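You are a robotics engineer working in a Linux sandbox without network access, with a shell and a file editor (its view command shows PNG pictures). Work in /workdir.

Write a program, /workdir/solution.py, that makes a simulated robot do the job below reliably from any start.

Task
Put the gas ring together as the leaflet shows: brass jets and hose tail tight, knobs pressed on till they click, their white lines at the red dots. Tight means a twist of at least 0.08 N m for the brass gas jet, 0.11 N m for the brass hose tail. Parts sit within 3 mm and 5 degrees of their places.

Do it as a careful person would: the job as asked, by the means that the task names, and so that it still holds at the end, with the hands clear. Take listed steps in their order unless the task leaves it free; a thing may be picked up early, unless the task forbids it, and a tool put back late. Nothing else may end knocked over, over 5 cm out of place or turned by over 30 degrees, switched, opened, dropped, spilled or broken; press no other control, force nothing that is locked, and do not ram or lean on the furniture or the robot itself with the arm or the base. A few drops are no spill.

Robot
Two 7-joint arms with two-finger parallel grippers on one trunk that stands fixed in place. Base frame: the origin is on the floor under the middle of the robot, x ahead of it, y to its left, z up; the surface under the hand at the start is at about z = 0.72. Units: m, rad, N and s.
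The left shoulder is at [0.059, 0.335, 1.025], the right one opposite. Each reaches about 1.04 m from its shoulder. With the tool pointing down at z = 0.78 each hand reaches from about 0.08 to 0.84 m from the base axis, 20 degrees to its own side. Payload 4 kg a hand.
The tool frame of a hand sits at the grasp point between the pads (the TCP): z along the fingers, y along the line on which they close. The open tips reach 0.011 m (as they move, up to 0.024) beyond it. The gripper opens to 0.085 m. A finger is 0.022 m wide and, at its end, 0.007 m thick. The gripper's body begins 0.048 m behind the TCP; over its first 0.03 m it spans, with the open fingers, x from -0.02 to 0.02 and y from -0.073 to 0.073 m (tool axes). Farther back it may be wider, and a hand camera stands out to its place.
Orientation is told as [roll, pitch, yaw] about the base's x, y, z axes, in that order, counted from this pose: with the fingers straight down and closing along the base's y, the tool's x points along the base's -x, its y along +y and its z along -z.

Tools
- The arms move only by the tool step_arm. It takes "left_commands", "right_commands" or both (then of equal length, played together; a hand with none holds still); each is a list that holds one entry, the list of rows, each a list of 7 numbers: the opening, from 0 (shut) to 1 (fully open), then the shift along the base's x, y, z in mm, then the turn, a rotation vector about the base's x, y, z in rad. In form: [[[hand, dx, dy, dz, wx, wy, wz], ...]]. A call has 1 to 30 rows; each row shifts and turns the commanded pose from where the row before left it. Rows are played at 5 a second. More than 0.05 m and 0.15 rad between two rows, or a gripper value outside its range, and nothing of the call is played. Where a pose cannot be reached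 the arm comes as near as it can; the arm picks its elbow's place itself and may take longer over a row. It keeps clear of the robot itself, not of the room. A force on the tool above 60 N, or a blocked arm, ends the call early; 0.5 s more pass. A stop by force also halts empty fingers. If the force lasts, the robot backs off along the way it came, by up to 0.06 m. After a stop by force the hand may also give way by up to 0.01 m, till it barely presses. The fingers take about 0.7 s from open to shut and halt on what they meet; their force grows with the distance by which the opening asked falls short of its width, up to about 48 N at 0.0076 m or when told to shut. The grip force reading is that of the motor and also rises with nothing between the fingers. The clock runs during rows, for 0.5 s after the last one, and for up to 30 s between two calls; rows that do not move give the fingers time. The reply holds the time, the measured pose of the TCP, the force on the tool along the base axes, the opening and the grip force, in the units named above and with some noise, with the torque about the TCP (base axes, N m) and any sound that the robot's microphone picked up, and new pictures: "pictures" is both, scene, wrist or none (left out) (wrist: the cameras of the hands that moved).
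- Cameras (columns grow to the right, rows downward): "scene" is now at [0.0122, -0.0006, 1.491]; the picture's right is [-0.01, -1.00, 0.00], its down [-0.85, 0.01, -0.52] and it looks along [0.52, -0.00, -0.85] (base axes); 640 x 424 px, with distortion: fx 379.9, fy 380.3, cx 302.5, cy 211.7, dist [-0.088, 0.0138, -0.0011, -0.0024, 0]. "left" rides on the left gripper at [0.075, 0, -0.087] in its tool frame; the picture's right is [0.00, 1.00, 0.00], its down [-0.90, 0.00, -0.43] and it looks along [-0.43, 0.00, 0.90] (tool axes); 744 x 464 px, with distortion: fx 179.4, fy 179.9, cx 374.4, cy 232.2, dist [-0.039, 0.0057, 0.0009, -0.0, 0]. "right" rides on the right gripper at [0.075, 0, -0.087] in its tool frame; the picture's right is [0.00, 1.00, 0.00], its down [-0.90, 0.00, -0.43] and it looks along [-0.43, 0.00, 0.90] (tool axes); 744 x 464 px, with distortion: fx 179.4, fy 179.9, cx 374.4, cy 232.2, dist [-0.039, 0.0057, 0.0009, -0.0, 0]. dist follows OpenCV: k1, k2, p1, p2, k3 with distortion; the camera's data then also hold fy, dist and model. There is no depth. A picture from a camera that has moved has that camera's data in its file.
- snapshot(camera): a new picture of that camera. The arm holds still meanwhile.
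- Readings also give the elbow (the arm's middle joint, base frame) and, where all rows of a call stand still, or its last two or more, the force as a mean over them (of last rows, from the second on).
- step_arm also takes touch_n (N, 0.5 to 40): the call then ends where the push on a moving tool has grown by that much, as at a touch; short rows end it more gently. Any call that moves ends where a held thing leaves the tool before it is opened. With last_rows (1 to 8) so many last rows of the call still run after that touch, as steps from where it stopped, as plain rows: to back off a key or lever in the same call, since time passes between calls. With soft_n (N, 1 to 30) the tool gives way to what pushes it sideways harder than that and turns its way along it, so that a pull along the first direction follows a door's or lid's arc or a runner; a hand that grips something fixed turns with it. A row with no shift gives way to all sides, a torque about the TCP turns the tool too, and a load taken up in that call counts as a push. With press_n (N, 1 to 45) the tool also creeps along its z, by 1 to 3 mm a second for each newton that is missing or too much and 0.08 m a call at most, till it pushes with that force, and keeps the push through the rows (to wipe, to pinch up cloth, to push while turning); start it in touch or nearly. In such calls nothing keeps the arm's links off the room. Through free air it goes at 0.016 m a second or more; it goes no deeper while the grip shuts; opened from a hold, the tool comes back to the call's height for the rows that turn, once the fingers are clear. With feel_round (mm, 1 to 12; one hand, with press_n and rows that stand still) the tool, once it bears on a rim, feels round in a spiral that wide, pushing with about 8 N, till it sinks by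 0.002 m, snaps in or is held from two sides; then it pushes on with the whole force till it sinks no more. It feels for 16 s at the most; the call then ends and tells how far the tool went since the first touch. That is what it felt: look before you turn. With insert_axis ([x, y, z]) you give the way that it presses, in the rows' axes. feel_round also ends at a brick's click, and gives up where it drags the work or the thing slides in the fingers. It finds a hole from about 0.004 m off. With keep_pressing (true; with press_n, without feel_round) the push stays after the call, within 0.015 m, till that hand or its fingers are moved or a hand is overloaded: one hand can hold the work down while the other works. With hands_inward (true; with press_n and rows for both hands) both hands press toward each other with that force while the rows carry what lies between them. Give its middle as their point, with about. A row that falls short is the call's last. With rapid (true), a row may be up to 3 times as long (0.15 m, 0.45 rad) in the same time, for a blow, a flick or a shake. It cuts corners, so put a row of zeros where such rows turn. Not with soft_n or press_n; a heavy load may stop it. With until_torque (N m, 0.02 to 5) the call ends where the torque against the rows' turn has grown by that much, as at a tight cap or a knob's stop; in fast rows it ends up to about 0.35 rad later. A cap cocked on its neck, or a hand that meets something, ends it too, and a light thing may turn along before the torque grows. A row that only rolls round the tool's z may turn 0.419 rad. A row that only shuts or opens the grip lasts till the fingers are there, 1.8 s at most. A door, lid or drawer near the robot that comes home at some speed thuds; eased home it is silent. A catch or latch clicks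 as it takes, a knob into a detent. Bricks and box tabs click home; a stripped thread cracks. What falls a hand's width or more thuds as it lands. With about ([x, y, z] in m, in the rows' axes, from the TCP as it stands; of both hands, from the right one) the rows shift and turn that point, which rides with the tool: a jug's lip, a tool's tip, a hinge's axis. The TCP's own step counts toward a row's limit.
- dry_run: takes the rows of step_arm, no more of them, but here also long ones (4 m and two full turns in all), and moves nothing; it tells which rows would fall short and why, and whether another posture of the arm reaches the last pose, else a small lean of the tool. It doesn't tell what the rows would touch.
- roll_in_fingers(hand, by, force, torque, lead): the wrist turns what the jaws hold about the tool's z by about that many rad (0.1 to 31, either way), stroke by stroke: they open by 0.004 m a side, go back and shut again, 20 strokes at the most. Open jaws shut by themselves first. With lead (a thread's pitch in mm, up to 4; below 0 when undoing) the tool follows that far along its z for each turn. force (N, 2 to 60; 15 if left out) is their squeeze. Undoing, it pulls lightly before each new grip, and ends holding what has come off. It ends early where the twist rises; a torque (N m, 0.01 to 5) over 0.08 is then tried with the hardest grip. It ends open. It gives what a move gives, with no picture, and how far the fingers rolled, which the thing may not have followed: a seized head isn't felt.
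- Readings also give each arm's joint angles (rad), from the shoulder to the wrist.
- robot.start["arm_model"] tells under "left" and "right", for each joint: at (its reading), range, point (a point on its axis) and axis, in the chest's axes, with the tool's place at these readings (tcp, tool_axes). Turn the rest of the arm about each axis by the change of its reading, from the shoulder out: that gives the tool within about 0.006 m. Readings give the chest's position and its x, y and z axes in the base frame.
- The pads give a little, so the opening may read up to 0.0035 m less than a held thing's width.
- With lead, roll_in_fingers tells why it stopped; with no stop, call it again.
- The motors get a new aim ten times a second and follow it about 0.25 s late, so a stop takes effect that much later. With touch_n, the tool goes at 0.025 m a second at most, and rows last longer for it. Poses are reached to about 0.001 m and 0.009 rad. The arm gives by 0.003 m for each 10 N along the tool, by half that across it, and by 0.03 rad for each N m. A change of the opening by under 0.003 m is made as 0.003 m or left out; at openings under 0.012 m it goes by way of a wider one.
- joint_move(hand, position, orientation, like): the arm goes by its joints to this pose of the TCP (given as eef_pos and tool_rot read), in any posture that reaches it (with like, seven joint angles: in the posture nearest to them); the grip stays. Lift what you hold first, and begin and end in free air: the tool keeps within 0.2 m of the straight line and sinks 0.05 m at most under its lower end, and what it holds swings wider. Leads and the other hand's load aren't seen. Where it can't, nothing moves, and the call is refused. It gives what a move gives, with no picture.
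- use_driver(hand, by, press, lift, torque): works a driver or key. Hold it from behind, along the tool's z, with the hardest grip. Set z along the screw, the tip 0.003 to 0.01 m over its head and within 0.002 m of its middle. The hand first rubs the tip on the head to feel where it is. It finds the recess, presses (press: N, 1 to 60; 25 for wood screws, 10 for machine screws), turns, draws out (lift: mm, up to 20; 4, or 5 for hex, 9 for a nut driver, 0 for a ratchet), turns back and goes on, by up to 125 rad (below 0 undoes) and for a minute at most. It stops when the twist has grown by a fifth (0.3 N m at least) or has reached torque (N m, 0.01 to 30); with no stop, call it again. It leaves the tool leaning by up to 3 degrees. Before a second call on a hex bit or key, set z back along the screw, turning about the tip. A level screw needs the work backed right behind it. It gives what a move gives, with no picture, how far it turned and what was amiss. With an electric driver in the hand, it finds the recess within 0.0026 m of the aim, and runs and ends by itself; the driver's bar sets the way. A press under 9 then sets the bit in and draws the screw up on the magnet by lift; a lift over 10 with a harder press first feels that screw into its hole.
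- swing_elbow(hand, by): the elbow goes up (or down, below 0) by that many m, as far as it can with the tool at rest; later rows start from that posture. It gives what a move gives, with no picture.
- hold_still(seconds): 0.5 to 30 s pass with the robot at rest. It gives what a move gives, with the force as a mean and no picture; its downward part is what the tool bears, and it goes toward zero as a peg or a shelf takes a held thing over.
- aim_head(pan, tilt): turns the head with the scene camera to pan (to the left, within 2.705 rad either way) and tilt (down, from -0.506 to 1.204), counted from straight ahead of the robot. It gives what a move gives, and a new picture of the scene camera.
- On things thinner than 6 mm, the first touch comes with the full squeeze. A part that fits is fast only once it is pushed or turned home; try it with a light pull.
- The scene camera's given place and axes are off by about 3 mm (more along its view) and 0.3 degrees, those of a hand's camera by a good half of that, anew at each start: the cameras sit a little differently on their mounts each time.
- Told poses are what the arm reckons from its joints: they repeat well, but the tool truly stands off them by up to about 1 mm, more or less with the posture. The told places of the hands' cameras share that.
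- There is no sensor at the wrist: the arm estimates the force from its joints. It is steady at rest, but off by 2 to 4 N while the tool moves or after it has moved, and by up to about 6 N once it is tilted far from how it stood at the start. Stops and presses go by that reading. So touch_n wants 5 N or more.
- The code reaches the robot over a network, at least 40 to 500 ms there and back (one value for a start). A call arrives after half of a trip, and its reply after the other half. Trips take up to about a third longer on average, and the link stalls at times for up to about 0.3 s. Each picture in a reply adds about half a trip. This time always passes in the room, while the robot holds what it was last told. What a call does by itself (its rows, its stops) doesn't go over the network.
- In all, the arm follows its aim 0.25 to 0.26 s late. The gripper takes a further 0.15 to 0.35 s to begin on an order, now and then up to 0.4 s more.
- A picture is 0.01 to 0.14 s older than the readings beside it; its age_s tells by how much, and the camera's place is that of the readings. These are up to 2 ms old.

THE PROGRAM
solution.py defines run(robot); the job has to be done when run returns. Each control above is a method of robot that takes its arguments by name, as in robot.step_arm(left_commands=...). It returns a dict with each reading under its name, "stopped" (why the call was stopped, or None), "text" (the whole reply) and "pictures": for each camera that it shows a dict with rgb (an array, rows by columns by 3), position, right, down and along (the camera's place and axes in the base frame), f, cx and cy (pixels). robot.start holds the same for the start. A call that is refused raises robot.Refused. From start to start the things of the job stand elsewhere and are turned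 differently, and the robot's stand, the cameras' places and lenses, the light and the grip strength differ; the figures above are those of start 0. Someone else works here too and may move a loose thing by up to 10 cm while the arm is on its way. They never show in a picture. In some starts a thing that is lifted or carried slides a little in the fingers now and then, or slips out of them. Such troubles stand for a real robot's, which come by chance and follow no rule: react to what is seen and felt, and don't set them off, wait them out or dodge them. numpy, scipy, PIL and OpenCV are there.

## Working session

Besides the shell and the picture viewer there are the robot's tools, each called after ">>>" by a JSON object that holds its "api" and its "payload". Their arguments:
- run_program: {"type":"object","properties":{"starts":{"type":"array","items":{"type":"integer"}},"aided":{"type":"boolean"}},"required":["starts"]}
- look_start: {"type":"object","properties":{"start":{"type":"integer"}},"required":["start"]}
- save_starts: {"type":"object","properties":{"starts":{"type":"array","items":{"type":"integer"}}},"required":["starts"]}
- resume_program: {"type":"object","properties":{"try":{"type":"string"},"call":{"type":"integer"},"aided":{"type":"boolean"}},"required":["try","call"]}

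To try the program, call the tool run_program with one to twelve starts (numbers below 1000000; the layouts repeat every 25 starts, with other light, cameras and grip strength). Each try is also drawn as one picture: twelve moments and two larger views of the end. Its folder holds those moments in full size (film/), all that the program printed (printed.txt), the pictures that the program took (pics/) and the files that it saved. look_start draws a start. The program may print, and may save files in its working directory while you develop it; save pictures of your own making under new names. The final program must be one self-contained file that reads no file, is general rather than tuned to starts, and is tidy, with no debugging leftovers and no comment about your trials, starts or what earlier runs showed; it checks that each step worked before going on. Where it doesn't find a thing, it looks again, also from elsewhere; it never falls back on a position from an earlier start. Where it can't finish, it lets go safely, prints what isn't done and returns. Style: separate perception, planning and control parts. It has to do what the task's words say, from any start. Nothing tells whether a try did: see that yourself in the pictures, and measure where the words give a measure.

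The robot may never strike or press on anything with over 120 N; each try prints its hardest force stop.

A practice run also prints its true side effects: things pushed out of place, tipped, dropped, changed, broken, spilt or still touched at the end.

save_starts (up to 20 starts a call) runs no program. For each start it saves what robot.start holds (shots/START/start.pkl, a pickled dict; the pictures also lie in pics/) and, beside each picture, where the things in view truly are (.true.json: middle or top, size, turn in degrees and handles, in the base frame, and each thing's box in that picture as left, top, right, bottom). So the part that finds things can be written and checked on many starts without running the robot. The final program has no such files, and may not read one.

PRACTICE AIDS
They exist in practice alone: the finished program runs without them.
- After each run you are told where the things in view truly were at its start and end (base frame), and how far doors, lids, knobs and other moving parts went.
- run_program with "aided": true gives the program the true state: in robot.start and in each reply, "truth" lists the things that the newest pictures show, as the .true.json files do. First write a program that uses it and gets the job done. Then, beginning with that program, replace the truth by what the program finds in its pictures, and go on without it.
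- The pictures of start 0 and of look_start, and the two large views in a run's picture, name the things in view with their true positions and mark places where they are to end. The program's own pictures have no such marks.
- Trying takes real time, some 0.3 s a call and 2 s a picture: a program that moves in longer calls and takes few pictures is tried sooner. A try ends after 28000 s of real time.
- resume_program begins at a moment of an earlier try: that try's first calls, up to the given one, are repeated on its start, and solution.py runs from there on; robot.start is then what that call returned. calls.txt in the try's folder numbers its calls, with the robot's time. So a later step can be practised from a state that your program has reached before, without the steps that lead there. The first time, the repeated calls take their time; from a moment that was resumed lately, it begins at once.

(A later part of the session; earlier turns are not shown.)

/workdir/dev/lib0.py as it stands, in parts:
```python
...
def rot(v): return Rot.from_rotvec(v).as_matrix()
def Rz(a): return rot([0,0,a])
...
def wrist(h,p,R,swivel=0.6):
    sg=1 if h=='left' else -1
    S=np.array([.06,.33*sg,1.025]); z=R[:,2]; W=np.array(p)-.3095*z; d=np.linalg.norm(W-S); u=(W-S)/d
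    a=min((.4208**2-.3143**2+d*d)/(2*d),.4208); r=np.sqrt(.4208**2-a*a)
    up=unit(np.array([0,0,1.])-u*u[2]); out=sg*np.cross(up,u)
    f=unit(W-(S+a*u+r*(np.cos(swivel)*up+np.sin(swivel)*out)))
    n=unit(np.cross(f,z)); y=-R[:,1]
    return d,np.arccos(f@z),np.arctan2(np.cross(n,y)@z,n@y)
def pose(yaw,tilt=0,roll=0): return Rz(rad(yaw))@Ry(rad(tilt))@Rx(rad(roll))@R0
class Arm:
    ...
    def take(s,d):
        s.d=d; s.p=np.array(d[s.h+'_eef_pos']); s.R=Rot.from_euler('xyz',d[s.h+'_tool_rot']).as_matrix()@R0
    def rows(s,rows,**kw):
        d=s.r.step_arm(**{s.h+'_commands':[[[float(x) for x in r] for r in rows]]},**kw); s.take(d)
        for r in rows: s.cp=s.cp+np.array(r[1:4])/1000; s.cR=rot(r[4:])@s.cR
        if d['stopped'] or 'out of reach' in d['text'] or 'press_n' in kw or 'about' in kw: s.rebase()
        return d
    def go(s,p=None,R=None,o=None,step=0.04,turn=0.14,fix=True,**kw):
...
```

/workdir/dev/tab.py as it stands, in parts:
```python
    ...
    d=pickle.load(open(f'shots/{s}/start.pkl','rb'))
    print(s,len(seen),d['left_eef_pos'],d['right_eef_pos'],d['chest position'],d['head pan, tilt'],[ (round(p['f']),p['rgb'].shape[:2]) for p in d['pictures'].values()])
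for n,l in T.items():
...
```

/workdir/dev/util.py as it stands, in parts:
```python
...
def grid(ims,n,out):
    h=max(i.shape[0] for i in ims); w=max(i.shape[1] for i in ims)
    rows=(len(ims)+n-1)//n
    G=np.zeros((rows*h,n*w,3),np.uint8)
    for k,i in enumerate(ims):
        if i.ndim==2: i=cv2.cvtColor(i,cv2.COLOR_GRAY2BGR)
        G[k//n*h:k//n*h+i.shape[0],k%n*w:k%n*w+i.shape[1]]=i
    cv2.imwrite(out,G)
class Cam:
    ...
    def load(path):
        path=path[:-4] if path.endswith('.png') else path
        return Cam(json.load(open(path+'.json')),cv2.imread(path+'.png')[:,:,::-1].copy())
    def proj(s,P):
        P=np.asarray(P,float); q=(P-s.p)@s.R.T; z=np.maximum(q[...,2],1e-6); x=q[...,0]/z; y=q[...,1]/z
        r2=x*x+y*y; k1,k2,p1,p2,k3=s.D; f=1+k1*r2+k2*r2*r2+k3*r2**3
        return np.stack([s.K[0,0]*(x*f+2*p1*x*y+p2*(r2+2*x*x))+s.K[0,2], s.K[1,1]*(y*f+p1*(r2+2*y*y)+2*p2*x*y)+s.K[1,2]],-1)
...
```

View /workdir/dev/v/a.png

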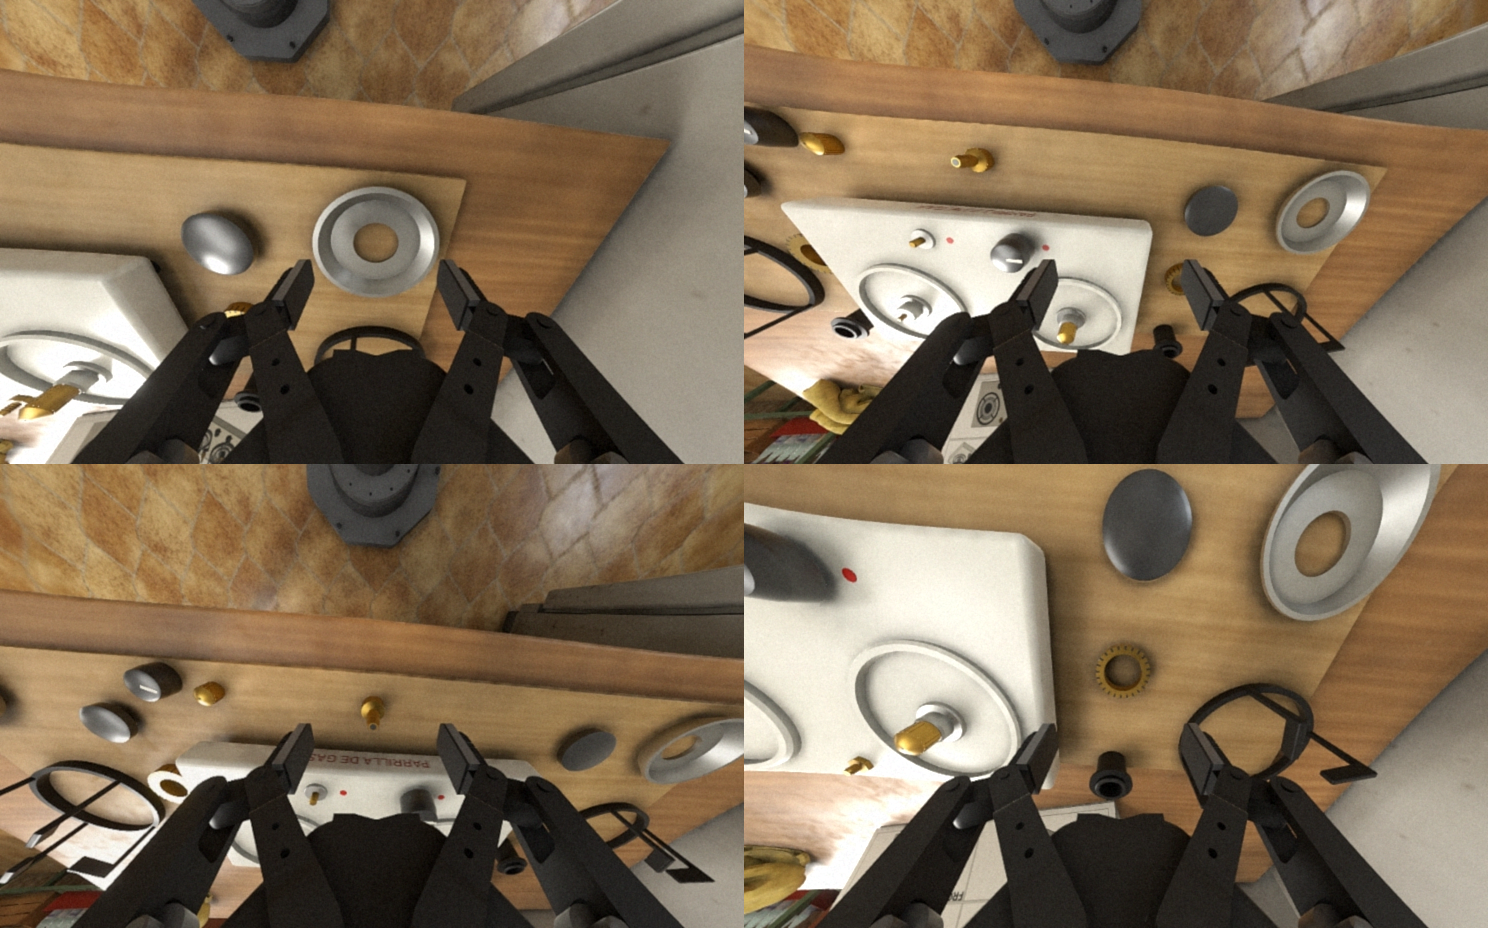

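```bash
cd /workdir && cat > dev/mount.py <<'EOF'
import sys; sys.path.insert(0,'dev')
from util import *
from scipy.spatial.transform import Rotation as Rot
R0=np.diag([-1.,1,-1])
np.set_printoptions(precision=2,suppress=True,linewidth=200)
ims=[]
for h in ('left','right'):
  ref=None
  for s in range(14):
    d=pickle.load(open(f'shots/{s}/start.pkl','rb')); pic=d['pictures'][h]
    c=Cam(pic,pic['rgb']); p=np.array(d[h+'_eef_pos']); R=Rot.from_euler('xyz',d[h+'_tool_rot']).as_matrix()@R0
    m=R.T@(c.p-p); M=c.R@R
    # normalised undistorted image
    K=np.array([[179.4,0,372],[0,179.4,232],[0,0,1.]])
    im=cv2.undistort(pic['rgb'],c.K,c.D,None,K)
    g=np.log(cv2.GaussianBlur(im.mean(2).astype(np.float32),(0,0),1)+5)
    g=g-cv2.GaussianBlur(g,(0,0),4)
    if ref is None: ref=g; M0=M
    out=[]
    for (x,y) in ((275,358),(285,390),(470,358),(460,390),(290,305),(455,305)):
        r=cv2.matchTemplate(g[y-18:y+18,x-18:x+18],ref[y-9:y+9,x-9:x+9],cv2.TM_CCOEFF_NORMED)
        r=cv2.resize(r,None,fx=10,fy=10,interpolation=cv2.INTER_CUBIC); _,v,_,l=cv2.minMaxLoc(r); out+= [(l[0]-94.5)/10,(l[1]-94.5)/10]
    print(h,s,m*1000,Rot.from_matrix(M@M0.T).as_rotvec()*1000,np.array([pic['cx'],pic['cy']]),np.array(out))
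    if s<4: ims.append(cv2.resize((255*(im[240:440,230:520,::-1]/255)**.5).astype(np.uint8),None,fx=1.3,fy=1.3))
grid(ims,4,'dev/v/a.png')
print(pic.keys())
EOF
python dev/mount.py
```

```text
left 0 [ 75.1   1.1 -87.2] [0. 0. 0.] [374.4 232.2] [ 0.25 -0.25 -0.15  0.15  0.35  0.35  0.25  0.25 -0.05  0.05 -0.05  0.15]
left 1 [ 74.4    0.77 -87.3 ] [-0.31 -0.19 -0.06] [374.4 232.2] [-6.45  0.45 -6.65  0.55 -2.35  1.35 -2.45  2.25 -2.95  1.65 -0.55 -0.75]
left 2 [ 74.13  -0.57 -87.35] [-4.77  0.39 -0.62] [374.4 232.2] [-3.35  2.25 -3.55  3.35  0.55  2.65  0.35  3.65 -1.65  0.75  0.55  0.55]
left 3 [ 74.23   0.57 -87.15] [-1.1   1.67 -1.28] [374.4 232.2] [-4.75  4.45 -5.35  6.45  0.65  4.55  1.25  6.45 -2.55  2.15  0.25  2.35]
left 4 [ 74.17   0.6  -87.15] [ 0.21  1.01 -0.94] [374.4 232.2] [-1.45  4.85 -1.45  4.75 -3.25  5.25 -3.45  5.55 -0.35  3.65 -1.55  3.45]
left 5 [ 74.3   1.2 -87.2] [ 0.   -0.49 -1.37] [374.4 232.2] [-0.65  1.75 -0.75  1.35 -3.45  2.25 -3.35  2.35 -0.55  2.25 -1.35  1.25]
left 6 [ 74.7    1.05 -87.1 ] [-1.12  1.96 -0.61] [374.4 232.2] [-6.35  3.55 -6.55  4.65 -0.45  3.65 -0.65  5.35 -3.15  3.25  0.25  0.35]
left 7 [ 74.9  -0.9 -87.5] [-1.7   0.59 -0.29] [374.4 232.2] [-3.55 -0.85 -3.55 -0.75 -0.35 -0.65 -0.45 -0.35 -1.55  0.55 -0.25 -0.65]
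left 8 [ 75.57  -1.03 -87.35] [-0.55  0.02 -0.03] [374.4 232.2] [-7.45 -5.35 -8.05 -6.25 -6.45 -4.85 -7.45 -5.55 -4.25 -3.35 -3.65 -3.75]
left 9 [ 75.2   -1.02 -87.2 ] [0.76 0.05 1.01] [374.4 232.2] [ 2.35 -8.15  3.35 -8.15 -9.35 -1.65  9.35  3.35 -7.05  5.35  5.55  4.55]
left 10 [ 74.3  -0.7 -87.1] [-0.94 -0.02  0.83] [374.4 232.2] [ 0.25 -3.25  0.45 -2.65  3.75 -2.75  4.35 -2.45  0.35 -1.85  2.55 -2.85]
left 11 [ 74.39  -0.83 -87.22] [-1.77 -0.81 -0.47] [374.4 232.2] [-3.35  2.45 -3.65  3.35 -1.35  2.55 -1.35  3.45 -1.65  1.45 -0.25  0.35]
left 12 [ 73.91  -0.05 -87.17] [-0.11 -0.89  1.  ] [374.4 232.2] [ 9.35  3.45  5.45  9.35 -9.35 -2.35 -9.35 -0.55 -9.35 -1.65 -6.35 -3.35]
left 13 [ 75.2   0.8 -87.4] [-1.12  1.86 -0.72] [374.4 232.2] [-0.25 -5.35  0.35 -6.25  2.25 -4.65  2.35 -5.35  0.55 -1.55  1.55 -3.75]
right 0 [ 75.11  -0.47 -88.38] [0. 0. 0.] [374.4 232.2] [-0.55 -1.45 -0.15 -0.35 -0.25 -0.35  0.25  0.25  0.05  0.15 -0.05  0.15]
right 1 [ 75.38  -0.2  -88.35] [ 0.68 -1.   -0.99] [374.4 232.2] [-0.55  0.55 -0.35  2.45  3.75  3.45  4.55  4.55 -0.45  2.55  2.35  1.75]
right 2 [ 75.32   0.5  -88.45] [-5.16  0.7  -1.81] [374.4 232.2] [ 9.35  5.55  6.35 -4.25 -3.25 -2.35 -2.75 -4.15  2.95  1.55 -1.55  0.55]
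right 3 [ 75.6   0.1 -88.4] [-1.23 -0.64 -1.23] [374.4 232.2] [-1.55 -6.45 -0.45 -3.55 -1.25 -1.85 -1.25 -2.55 -0.65  2.45 -0.55 -0.55]
right 4 [ 75.32   0.1  -87.75] [-0.91 -0.5  -0.5 ] [374.4 232.2] [ 1.55 -6.55  1.55 -4.45  1.55  2.65  2.35  2.55  2.35  4.35  1.05  3.35]
right 5 [ 75.5   0.3 -88.4] [-0.3  -1.38 -1.62] [374.4 232.2] [-5.55 -1.45 -6.65  3.25 -2.15  6.45 -2.55  7.75 -2.65  5.65 -0.85  3.55]
right 6 [ 75.4  -0.1 -87.8] [-1.64 -0.31 -0.62] [374.4 232.2] [ 3.55  5.55  2.35  1.65 -0.45  3.45  0.35  3.45  0.65  3.35 -0.35  3.55]
right 7 [ 75.     0.38 -88.  ] [-1.64 -0.33 -0.81] [374.4 232.2] [ 9.35  2.55  8.15 -3.65  0.65 -3.55  1.55 -5.55  2.95  0.35  0.35 -0.75]
right 8 [ 75.08   0.03 -88.45] [-0.89 -0.69 -0.46] [374.4 232.2] [-3.55 -0.45 -4.45  0.35  1.85  5.55  2.25  7.25  6.65 -9.35  0.95  3.45]
right 9 [ 74.72   0.   -88.25] [-0.46 -2.2  -0.58] [374.4 232.2] [ 7.45 -3.55  7.35 -9.35 -5.45 -7.45 -4.55 -9.35  2.55 -1.65 -3.45 -2.65]
right 10 [ 75.18   0.25 -88.35] [-1.29 -0.59 -1.33] [374.4 232.2] [-0.55 -6.55  4.75  3.55  2.25  4.55  2.55  4.45  1.85  2.65  1.35  3.45]
right 11 [ 75.     0.58 -88.3 ] [-0.65 -0.13  0.45] [374.4 232.2] [ 9.35 -9.35 -6.55  6.65 -5.55 -4.75 -5.45 -9.35  6.35 -0.55 -3.25  0.45]
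right 12 [ 75.7    0.38 -88.3 ] [-1.23 -0.98  0.52] [374.4 232.2] [-1.55  1.65 -2.65  1.05  1.95  6.35  1.75  6.65 -0.65  4.45  1.25  3.55]
right 13 [ 75.13  -0.6  -88.15] [-2.02  0.1  -1.52] [374.4 232.2] [ 4.55 -5.65  4.55 -8.05  0.45 -6.65  0.45 -9.35  5.35 -9.35  0.55 -3.45]
dict_keys(['position', 'right', 'down', 'along', 'f', 'cx', 'cy', 'fy', 'dist', 'model', 'age_s', 'rgb'])
```

View /workdir/dev/v/a.png

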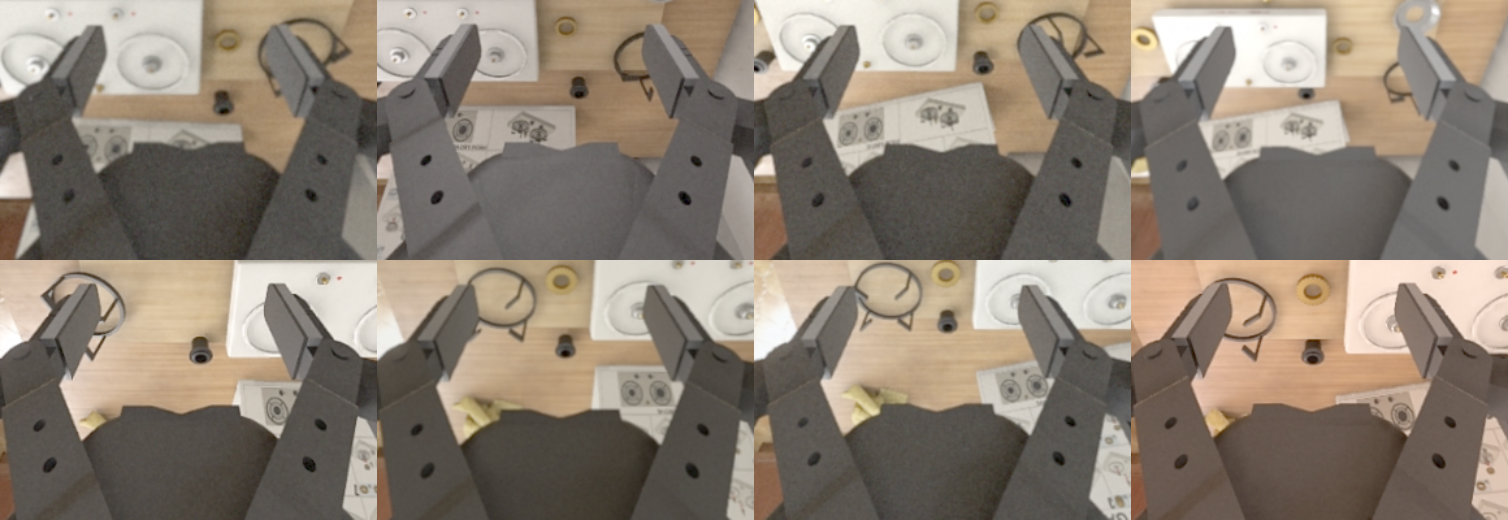

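```bash
mkdir -p /workdir/dev/src && cd /workdir
cat > dev/collect1.py <<'EOF'
def lean_pose(yaw,lean,az):
    a=rad(az); return rot(rad(lean)*np.array([np.sin(a),-np.cos(a),0]))@Rz(rad(yaw))@R0
LOG=[]
def shot(A,tag,other=None):
    kw={A.h+'_commands':[[[A.open,0,0,0,0,0,0]]]}
    d=A.r.step_arm(pictures='wrist',**kw); A.take(d)
    LOG.append(dict(tag=tag,hand=A.h,pic=d['pictures'][A.h],truth=d.get('truth'),read={k:v for k,v in d.items() if k not in('pictures','truth','text')}))
    w=wrist(A.h,A.p,A.R); j=d[A.h+'_joint angles']; print(tag,A.h,A.p,'d %.3f'%w[0],'J6 %.2f/%.2f'%(w[1],j[5]),'J7 %.2f/%.2f'%(w[2],j[6]),d[A.h+'_elbow'])
def run(robot):
    L=Arm(robot,'left'); Rr=Arm(robot,'right')
    L.go([0.55,0.13,0.90],pose(90),o=1)
    Rr.go([0.53,-0.08,0.90],lean_pose(-90,55,90),o=0)
    for yaw,o in ((90,1),(90,0.5),(90,0.2),(90,0),(180,1),(270,1),(20,1)):
        L.go([0.55,0.13,0.90],pose(yaw),o=o); L.rows([[o,0,0,0,0,0,0]]*2); shot(L,'own'); shot(Rr,'other')
    pickle.dump(LOG,open('log.pkl','wb'))
EOF
cat dev/lib0.py dev/collect1.py > solution.py
```

```text
(no output)
```

>>> {"api": "run_program", "payload": {"starts": [3], "aided": true}}

```text
start 3: the program ran to its end; ended at 48 s after 33 calls; force stops 0; side effects: none; picture: runs/010_start3/film.png
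truly, at the start (base frame, m): burner drip ring middle [0.611, 0.422, 0.737], turned 3.0 degrees; burner throat middle [0.839, 0.177, 0.739], turned 103.0 degrees; large flame crown middle [0.675, -0.197, 0.736], turned -90.0 degrees; large burner cap middle [0.502, 0.28, 0.734], turned -120.0 degrees; round pan support middle [0.806, 0.449, 0.76], turned 55.0 degrees; burner drip ring middle [0.538, -0.369, 0.737], turned -81.0 degrees; burner throat middle [0.824, -0.198, 0.739], turned -118.0 degrees; small flame crown middle [0.698, 0.266, 0.736], turned -4.0 degrees; small burner cap middle [0.56, -0.262, 0.737], turned 5.0 degrees; round pan support middle [0.725, -0.338, 0.763], turned 170.0 degrees; brass gas jet middle [0.564, 0.1, 0.739], turned 46.0 degrees; gas ring knob middle [0.54, 0.183, 0.74], turned -115.0 degrees; brass gas jet middle [0.543, -0.017, 0.739], turned -90.0 degrees; gas ring knob middle [0.527, -0.076, 0.74], turned -47.0 degrees; brass hose tail middle [0.478, 0.11, 0.729], turned -69.0 degrees; table gas ring middle [0.693, 0.043, 0.761], turned -90.0 degrees
truly, at the end (base frame, m): burner drip ring middle [0.611, 0.422, 0.737], turned 3.0 degrees; burner throat middle [0.839, 0.177, 0.739], turned 103.0 degrees; large flame crown middle [0.675, -0.197, 0.736], turned -90.0 degrees; large burner cap middle [0.502, 0.28, 0.734], turned -120.0 degrees; round pan support middle [0.806, 0.449, 0.76], turned 55.0 degrees; burner drip ring middle [0.538, -0.369, 0.737], turned -81.0 degrees; burner throat middle [0.824, -0.198, 0.739], turned -118.0 degrees; small flame crown middle [0.698, 0.266, 0.736], turned -4.0 degrees; small burner cap middle [0.56, -0.262, 0.737], turned 5.0 degrees; round pan support middle [0.725, -0.338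, 0.763], turned 170.0 degrees; brass gas jet middle [0.564, 0.1, 0.739], turned 46.0 degrees; gas ring knob middle [0.54, 0.183, 0.74], turned -115.0 degrees; brass gas jet middle [0.543, -0.017, 0.739], turned -90.0 degrees; gas ring knob middle [0.527, -0.076, 0.74], turned -47.0 degrees; brass hose tail middle [0.478, 0.11, 0.729], turned -69.0 degrees; table gas ring middle [0.693, 0.043, 0.761], turned -90.0 degrees
own left [0.5502 0.1303 0.9003] d 0.561 J6 1.20/1.07 J7 0.72/1.18 [0.298, 0.243, 1.3601]
other right [ 0.53   -0.0807  0.8996] d 0.473 J6 0.68/0.62 J7 -2.00/1.83 [0.3531, -0.5209, 1.259]
own left [0.5502 0.1303 0.9004] d 0.561 J6 1.21/1.07 J7 0.72/1.18 [0.298, 0.243, 1.3601]
other right [ 0.53   -0.0807  0.8996] d 0.473 J6 0.68/0.62 J7 -2.00/1.83 [0.3531, -0.5209, 1.259]
own left [0.5502 0.1303 0.9004] d 0.561 J6 1.21/1.07 J7 0.72/1.18 [0.298, 0.243, 1.3601]
other right [ 0.53   -0.0807  0.8996] d 0.473 J6 0.68/0.62 J7 -2.00/1.83 [0.3531, -0.5209, 1.259]
own left [0.5502 0.1303 0.9004] d 0.561 J6 1.21/1.07 J7 0.72/1.18 [0.298, 0.243, 1.3601]
other right [ 0.53   -0.0807  0.8996] d 0.473 J6 0.68/0.62 J7 -2.00/1.83 [0.3531, -0.5209, 1.259]
own left [0.55   0.1305 0.9008] d 0.560 J6 1.20/1.09 J7 -0.85/-0.17 [0.2769, 0.1871, 1.356]
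other right [ 0.53   -0.0807  0.8996] d 0.473 J6 0.68/0.62 J7 -2.00/1.83 [0.353, -0.5211, 1.2579]
own left [0.5501 0.1298 0.8998] d 0.560 J6 1.20/1.18 J7 -2.42/-1.53 [0.261, 0.126, 1.3329]
other right [ 0.53   -0.0807  0.8996] d 0.473 J6 0.68/0.62 J7 -2.00/1.83 [0.353, -0.5211, 1.2579]
own left [0.5502 0.1298 0.9002] d 0.560 J6 1.20/1.09 J7 1.94/2.22 [0.318, 0.285, 1.3538]
other right [ 0.53   -0.0807  0.8996] d 0.473 J6 0.68/0.62 J7 -2.00/1.83 [0.353, -0.5211, 1.2579]
```

```bash
cd /workdir && cat > dev/g1.py <<'EOF'
import sys; sys.path.insert(0,'dev')
from util import *
from scipy.spatial.transform import Rotation as Rot
R0=np.diag([-1.,1,-1]); np.set_printoptions(precision=2,suppress=True,linewidth=200)
L=pickle.load(open('runs/010_start3/log.pkl','rb'))
ims=[]
for k,e in enumerate(L):
    d=e['read']; h=e['hand']; c=Cam(e['pic'],e['pic']['rgb'])
    p=np.array(d[h+'_eef_pos']); R=Rot.from_euler('xyz',d[h+'_tool_rot']).as_matrix()@R0
    print(h,R.T@(c.p-p)*1000,d['left_opening'])
    if h=='right' and k//2 in (0,1,3,4):
        p=np.array(d['left_eef_pos']); R=Rot.from_euler('xyz',d['left_tool_rot']).as_matrix()@R0
        # rectify on the vertical plane through the TCP facing -y
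        off=0.0 if k//2==4 else 0.012
        a=np.arange(-110,110,1/3.2)/1000; b=np.arange(-190,40,1/3.2)/1000
        G=p+a[None,:,None]*np.array([1,0,0])+b[:,None,None]*np.array([0,0,-1])+[0,-off,0]
        uv=c.proj(G).astype(np.float32); im=cv2.remap(c.rgb,uv[...,0],uv[...,1],cv2.INTER_CUBIC)[:,:,::-1]; im=(255*(im/255.)**.55).astype(np.uint8).copy()
        for t in range(-100,101,20):
            x=int((t+110)*3.2); im[::6,x]=(0,255,0); cv2.putText(im,str(t),(x-10,730),0,.4,(0,0,255))
        for t in range(-180,41,20):
            y=min(int((t+190)*3.2),im.shape[0]-1); im[y,::6]=(0,255,0); cv2.putText(im,str(t),(0,y),0,.4,(0,0,255))
        ims.append(im); print(c.p-p)
grid(ims,2,'dev/v/a.png')
EOF
python dev/g1.py
```

```text
left [ 74.4   -1.23 -87.4 ] 0.0851
right [ 75.92  -0.29 -87.97] 0.0851
[-0.02 -0.24  0.11]
left [ 74.4   -1.23 -87.4 ] 0.0424
right [ 75.92  -0.29 -87.97] 0.0424
[-0.02 -0.24  0.11]
left [ 74.4   -1.23 -87.4 ] 0.0177
right [ 75.92  -0.29 -87.97] 0.0177
left [ 74.3   -1.33 -87.4 ] 0.0
right [ 75.92  -0.29 -87.97] 0.0
[-0.02 -0.24  0.11]
left [ 76.    -0.36 -87.3 ] 0.0851
right [ 75.92  -0.29 -87.97] 0.0851
[-0.02 -0.24  0.11]
left [ 75.53   1.13 -87.15] 0.0851
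right [ 75.92  -0.29 -87.97] 0.0851
left [ 73.88   0.17 -87.35] 0.0851
right [ 75.92  -0.29 -87.97] 0.0851
```

View /workdir/dev/v/a.png

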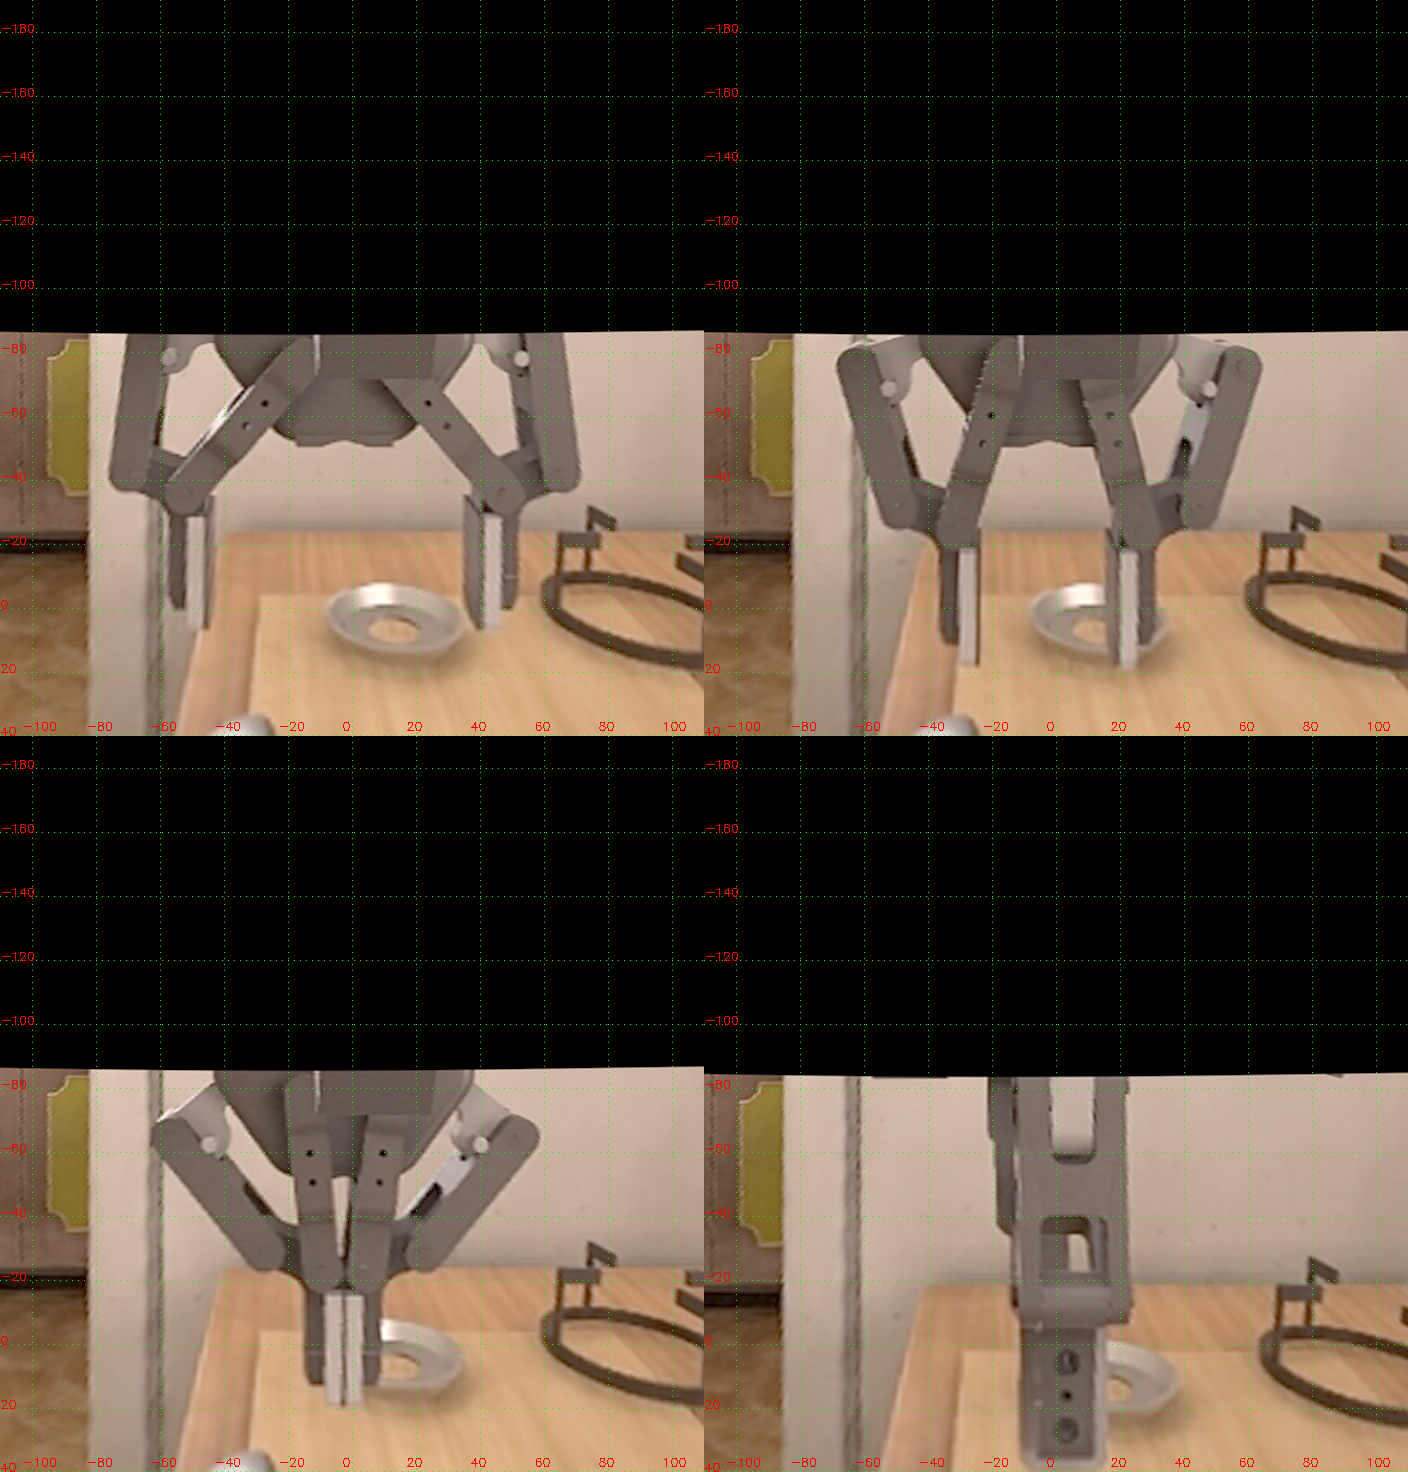

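```bash
cd /workdir
cat > dev/collect2.py <<'EOF'
def lean_pose(yaw,lean,az):
    a=rad(az); return rot(rad(lean)*np.array([np.sin(a),-np.cos(a),0]))@Rz(rad(yaw))@R0
LOG=[]
def keep(d,h,tag):
    LOG.append(dict(tag=tag,hand=h,pic=d['pictures'][h],truth=d.get('truth'),read={k:v for k,v in d.items() if k not in('pictures','truth','text')}))
def shot(A,tag):
    d=A.r.step_arm(pictures='wrist',**{A.h+'_commands':[[[A.open,0,0,0,0,0,0]]]}); A.take(d); keep(d,A.h,tag)
def look(A,T,q,yaw,tag,lean=0,az=None,o=0):
    sg=1 if A.h=='left' else -1
    az0=np.degrees(np.arctan2(T[1]-.33*sg,T[0]-.06))
    while True:
        R=lean_pose(yaw*sg,lean,az0+(az or 0)); p=np.array(T)-R@q
        if wrist(A.h,p,R)[0]<0.70: break
        lean+=2; az=None if az is None else az*0.9
    p[2]=max(p[2],0.85)
    A.go(p,R,o=o,fix=False); shot(A,tag)
def run(robot):
    L=Arm(robot,'left'); Rr=Arm(robot,'right')
    for h in ('left','right','scene'): keep(robot.start,h,'start')
    ys=[t['centre'][1] for t in robot.start['truth'] if 'table gas' in t['name']]
    y0=ys[0] if ys else 0.143
    park=lambda A,sg: A.go([0.38,sg*0.36+y0*0.5,0.98],pose(sg*25),fix=False)
    park(Rr,-1)
    for A,sg in ((L,1),(Rr,-1)):
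        for k,(x,lean) in enumerate(((0.53,0),(0.69,10),(0.82,25))):
            for dy in (0.07,0.23,0.39)[::1 if k%2 else -1]:
                look(A,[x,y0+sg*dy,0.73],[0.03,0,0.14],20,'survey%d'%k,lean)
        T=[0.619,y0+0.025,0.772]
        look(A,T,[0.03,0,0.09],20,'cal',28,50*sg,o=1)
        for yaw in (20,110,200,290): look(A,T,[0.03,0,0.075],yaw,'cal',o=1)
        look(A,T,[0.03,0,0.09],200,'cal',28,-20*sg,o=1)
        A.go([0.5,y0+sg*0.2,0.92],pose(sg*100),fix=False); park(A,sg)
    d=robot.aim_head(pan=float(np.arctan2(y0,0.65)),tilt=0.85); d['pictures']; keep(d,'scene','scene')
    pickle.dump(LOG,open('log.pkl','wb'))
EOF
cat dev/lib0.py dev/collect2.py > solution.py
```

```text
(no output)
```

>>> {"api": "run_program", "payload": {"starts": [0,4,17,19], "aided": true}}

```text
start 0: the program ran to its end; ended at 122 s after 66 calls; force stops 0; side effects: none; picture: runs/011_start0/film.png
truly, at the start (base frame, m): burner drip ring middle [0.516, 0.457, 0.737], turned -20.0 degrees; burner throat middle [0.856, 0.276, 0.739], turned 90.0 degrees; large flame crown middle [0.527, 0.079, 0.736], turned 5.0 degrees; large burner cap middle [0.535, 0.332, 0.737], turned -36.0 degrees; round pan support middle [0.723, 0.405, 0.763], turned -90.0 degrees; burner drip ring middle [0.518, -0.339, 0.737], turned 71.0 degrees; burner throat middle [0.799, -0.187, 0.749], turned -136.0 degrees; small flame crown middle [0.698, 0.275, 0.736], turned 5.0 degrees; small burner cap middle [0.547, -0.2, 0.737], turned -64.0 degrees; round pan support middle [0.703, -0.402, 0.763], turned -21.0 degrees; brass gas jet middle [0.555, 0.143, 0.739], turned -1.0 degrees; gas ring knob middle [0.514, 0.167, 0.74], turned 12.0 degrees; brass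 gas jet middle [0.54, -0.043, 0.739], turned 0.0 degrees; gas ring knob middle [0.559, -0.129, 0.74], turned 81.0 degrees; brass hose tail middle [0.502, 0.008, 0.734], turned 138.0 degrees; table gas ring middle [0.693, 0.043, 0.761], turned -90.0 degrees
truly, at the end (base frame, m): burner drip ring middle [0.516, 0.457, 0.737], turned -20.0 degrees; burner throat middle [0.856, 0.276, 0.739], turned 90.0 degrees; large flame crown middle [0.527, 0.079, 0.736], turned 5.0 degrees; large burner cap middle [0.535, 0.332, 0.737], turned -36.0 degrees; round pan support middle [0.723, 0.405, 0.763], turned -90.0 degrees; burner drip ring middle [0.518, -0.339, 0.737], turned 71.0 degrees; burner throat middle [0.799, -0.187, 0.749], turned -136.0 degrees; small flame crown middle [0.698, 0.275, 0.736], turned 5.0 degrees; small burner cap middle [0.547, -0.2, 0.737], turned -64.0 degrees; round pan support middle [0.703, -0.402, 0.763], turned -21.0 degrees; brass gas jet middle [0.555, 0.143, 0.739], turned -1.0 degrees; gas ring knob middle [0.514, 0.167, 0.74], turned 12.0 degrees; brass gas jet middle [0.54, -0.043, 0.739], turned 0.0 degrees; gas ring knob middle [0.559, -0.129, 0.74], turned 81.0 degrees; brass hose tail middle [0.502, 0.008, 0.734], turned 138.0 degrees

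start 4: the program ran to its end; ended at 115 s after 66 calls; force stops 0; side effects: none; picture: runs/011_start4/film.png
truly, at the start (base frame, m): burner drip ring middle [0.532, 0.345, 0.737], turned -168.0 degrees; burner throat middle [0.822, 0.176, 0.739], turned 1.0 degrees; large flame crown middle [0.675, -0.297, 0.736], turned -90.0 degrees; large burner cap middle [0.565, 0.219, 0.737], turned -179.0 degrees; round pan support middle [0.751, 0.335, 0.763], turned -8.0 degrees; burner drip ring middle [0.516, -0.456, 0.737], turned -153.0 degrees; burner throat middle [0.835, -0.298, 0.739], turned -22.0 degrees; small flame crown middle [0.675, 0.183, 0.736], turned -90.0 degrees; small burner cap middle [0.5, -0.324, 0.733], turned -131.0 degrees; round pan support middle [0.709, -0.502, 0.763], turned 55.0 degrees; brass gas jet middle [0.543, 0.003, 0.739], turned -90.0 degrees; gas ring knob middle [0.5, 0.03, 0.736], turned 94.0 degrees; brass gas jet middle [0.524, -0.147, 0.739], turned 59.0 degrees; gas ring knob middle [0.547, -0.238, 0.74], turned 105.0 degrees; brass hose tail middle [0.561, -0.046, 0.739], turned -84.0 degrees; table gas ring middle [0.693, -0.057, 0.761], turned -90.0 degrees
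truly, at the end (base frame, m): burner drip ring middle [0.532, 0.345, 0.737], turned -168.0 degrees; burner throat middle [0.822, 0.176, 0.739], turned 1.0 degrees; large flame crown middle [0.675, -0.297, 0.736], turned -90.0 degrees; large burner cap middle [0.565, 0.219, 0.737], turned -179.0 degrees; round pan support middle [0.751, 0.335, 0.763], turned -8.0 degrees; burner drip ring middle [0.516, -0.456, 0.737], turned -153.0 degrees; burner throat middle [0.835, -0.298, 0.739], turned -22.0 degrees; small flame crown middle [0.675, 0.183, 0.736], turned -90.0 degrees; small burner cap middle [0.5, -0.324, 0.733], turned -131.0 degrees; round pan support middle [0.709, -0.502, 0.763], turned 55.0 degrees; brass gas jet middle [0.543, 0.003, 0.739], turned -90.0 degrees; gas ring knob middle [0.5, 0.03, 0.736], turned 94.0 degrees; brass gas jet middle [0.524, -0.147, 0.739], turned 59.0 degrees; gas ring knob middle [0.547, -0.238, 0.74], turned 105.0 degrees; brass hose tail middle [0.561, -0.046, 0.739], turned -84.0 degrees
go err [ 1.1 -6.7  3.2] [ 0.002 -0.007 -0.012] t 4.1 p [0.5593, 0.3366, 0.8732] r [0.0, -0.007, 0.337] F [-1.2, -0.1, 0.7] T [-0.02, -0.36, -0.01] o 0.0 28.6 J4/7 1.564 2.264 ['the left upper arm leant on something, up to 34 N', 'hardest press of base, trunk or arm so far: 34 N']
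go err [ 0.2 -1.6  0.8] [0.001 0.001 0.   ] t 82.9 p [0.789, -0.1547, 0.8681] r [0.262, -0.352, -0.396] F [0.4, -0.1, 0.5] T [0.04, -0.1, 0.01] o 0.0 30.3 J4/7 1.066 2.026 ['hardest press of base, trunk or arm so far: 34 N']

start 17: the program ran to its end; ended at 103 s after 66 calls; force stops 0; side effects: none; picture: runs/011_start17/film.png
truly, at the start (base frame, m): burner drip ring middle [0.575, 0.432, 0.737], turned 121.0 degrees; burner throat middle [0.837, 0.2, 0.739], turned 96.0 degrees; large flame crown middle [0.675, -0.197, 0.736], turned -90.0 degrees; large burner cap middle [0.559, 0.297, 0.737], turned -33.0 degrees; round pan support middle [0.758, 0.464, 0.761], turned 111.0 degrees; burner drip ring middle [0.524, -0.39, 0.736], turned 74.0 degrees; burner throat middle [0.841, -0.18, 0.74], turned -133.0 degrees; small flame crown middle [0.675, 0.283, 0.736], turned -90.0 degrees; small burner cap middle [0.503, -0.282, 0.734], turned -155.0 degrees; round pan support middle [0.719, -0.346, 0.763], turned 95.0 degrees; brass gas jet middle [0.489, 0.105, 0.729], turned 104.0 degrees; gas ring knob middle [0.525, 0.197, 0.74], turned -162.0 degrees; brass gas jet middle [0.543, -0.017, 0.739], turned -90.0 degrees; gas ring knob middle [0.503, -0.11, 0.737], turned 159.0 degrees; brass hose tail middle [0.541, 0.027, 0.739], turned -28.0 degrees; table gas ring middle [0.693, 0.043, 0.761], turned -90.0 degrees
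truly, at the end (base frame, m): burner drip ring middle [0.575, 0.432, 0.737], turned 121.0 degrees; burner throat middle [0.837, 0.2, 0.739], turned 96.0 degrees; large flame crown middle [0.675, -0.197, 0.736], turned -90.0 degrees; large burner cap middle [0.559, 0.297, 0.737], turned -33.0 degrees; round pan support middle [0.758, 0.464, 0.761], turned 111.0 degrees; burner drip ring middle [0.524, -0.39, 0.736], turned 74.0 degrees; burner throat middle [0.841, -0.18, 0.74], turned -133.0 degrees; small flame crown middle [0.675, 0.283, 0.736], turned -90.0 degrees; small burner cap middle [0.503, -0.282, 0.734], turned -155.0 degrees; round pan support middle [0.719, -0.346, 0.763], turned 95.0 degrees; brass gas jet middle [0.489, 0.105, 0.729], turned 104.0 degrees; gas ring knob middle [0.525, 0.197, 0.74], turned -162.0 degrees; brass gas jet middle [0.543, -0.017, 0.739], turned -90.0 degrees; gas ring knob middle [0.503, -0.11, 0.737], turned 159.0 degrees; brass hose tail middle [0.541, 0.027, 0.739], turned -28.0 degrees
go err [-0.2  1.7  2. ] [ 0.003 -0.     0.004] t 25.3 p [0.7889, 0.1418, 0.8691] r [-0.264, -0.351, 0.399] F [-0.7, -0.8, -0.8] T [-0.25, -0.03, -0.01] o 0.0 30.8 J4/7 1.063 2.361 
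go err [-1.5 -0.5  1. ] [-0.005 -0.002 -0.003] t 52.5 p [0.3785, 0.381, 0.981] r [-0.005, 0.0, 0.433] F [0.6, -0.5, -1.4] T [-0.24, 0.32, 0.0] o 0.0853 0.1 J4/7 1.958 2.836 
go err [ 0.6 -1.8  1.7] [ 0.     0.003 -0.   ] t 74.0 p [0.7919, -0.0617, 0.868] r [0.3, -0.318, -0.398] F [-0.8, 0.1, -0.5] T [-0.2, 0.0, -0.2] o 0.0 31.9 J4/7 0.894 2.087

start 19: the program ran to its end; ended at 121 s after 66 calls; force stops 0; side effects: none; picture: runs/011_start19/film.png
truly, at the start (base frame, m): burner drip ring middle [0.535, 0.435, 0.737], turned 47.0 degrees; burner throat middle [0.854, 0.225, 0.739], turned 115.0 degrees; large flame crown middle [0.688, -0.192, 0.736], turned -166.0 degrees; large burner cap middle [0.501, 0.296, 0.734], turned 71.0 degrees; round pan support middle [0.721, 0.46, 0.763], turned -106.0 degrees; burner drip ring middle [0.521, -0.369, 0.737], turned 145.0 degrees; burner throat middle [0.834, -0.194, 0.739], turned -125.0 degrees; small flame crown middle [0.706, 0.283, 0.736], turned -26.0 degrees; small burner cap middle [0.515, -0.234, 0.737], turned 115.0 degrees; round pan support middle [0.723, -0.319, 0.763], turned -90.0 degrees; brass gas jet middle [0.543, 0.103, 0.739], turned -90.0 degrees; gas ring knob middle [0.515, 0.155, 0.74], turned -95.0 degrees; brass gas jet middle [0.481, -0.061, 0.729], turned 34.0 degrees; gas ring knob middle [0.549, -0.161, 0.74], turned -35.0 degrees; brass hose tail middle [0.537, -0.022, 0.739], turned -142.0 degrees; table gas ring middle [0.693, 0.043, 0.761], turned -90.0 degrees
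truly, at the end (base frame, m): burner drip ring middle [0.535, 0.435, 0.737], turned 47.0 degrees; burner throat middle [0.854, 0.225, 0.739], turned 115.0 degrees; large flame crown middle [0.688, -0.192, 0.736], turned -166.0 degrees; large burner cap middle [0.501, 0.296, 0.734], turned 71.0 degrees; round pan support middle [0.721, 0.46, 0.763], turned -106.0 degrees; burner drip ring middle [0.521, -0.369, 0.737], turned 145.0 degrees; burner throat middle [0.834, -0.194, 0.739], turned -125.0 degrees; small flame crown middle [0.706, 0.283, 0.736], turned -26.0 degrees; small burner cap middle [0.515, -0.234, 0.737], turned 115.0 degrees; round pan support middle [0.723, -0.319, 0.763], turned -90.0 degrees; brass gas jet middle [0.543, 0.103, 0.739], turned -90.0 degrees; gas ring knob middle [0.515, 0.155, 0.74], turned -95.0 degrees; brass gas jet middle [0.481, -0.061, 0.729], turned 34.0 degrees; gas ring knob middle [0.549, -0.161, 0.74], turned -35.0 degrees; brass hose tail middle [0.537, -0.022, 0.739], turned -142.0 degrees
go err [ 0.1 -1.7 -0.1] [-0.     0.001 -0.001] t 16.2 p [0.6937, 0.2838, 0.8725] r [-0.075, -0.157, 0.354] F [-0.1, 0.0, -0.8] T [-0.02, 0.05, -0.04] o 0.0 29.7 J4/7 1.22 2.304 
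go err [-1.7 -1.1  0. ] [-0.004  0.001  0.002] t 59.7 p [0.3783, 0.3804, 0.98] r [-0.003, 0.002, 0.438] F [0.8, -1.2, -0.8] T [0.21, 0.15, -0.14] o 0.0853 0.0 J4/7 1.939 2.505 
go err [ 0.3 -2.  -0.1] [0.001 0.002 0.002] t 83.8 p [0.788, -0.2106, 0.8677] r [0.234, -0.37, -0.391] F [-0.1, 0.1, 1.9] T [0.03, -0.19, -0.25] o 0.0 32.6 J4/7 1.136 2.271 
go err [ 0.2 -1.6 -0.1] [-0.002  0.003 -0.001] t 88.1 p [0.7915, -0.0615, 0.8662] r [0.298, -0.319, -0.398] F [0.9, 1.5, 1.3] T [-0.11, 0.14, -0.18] o 0.0 32.8 J4/7 0.906 2.159
```

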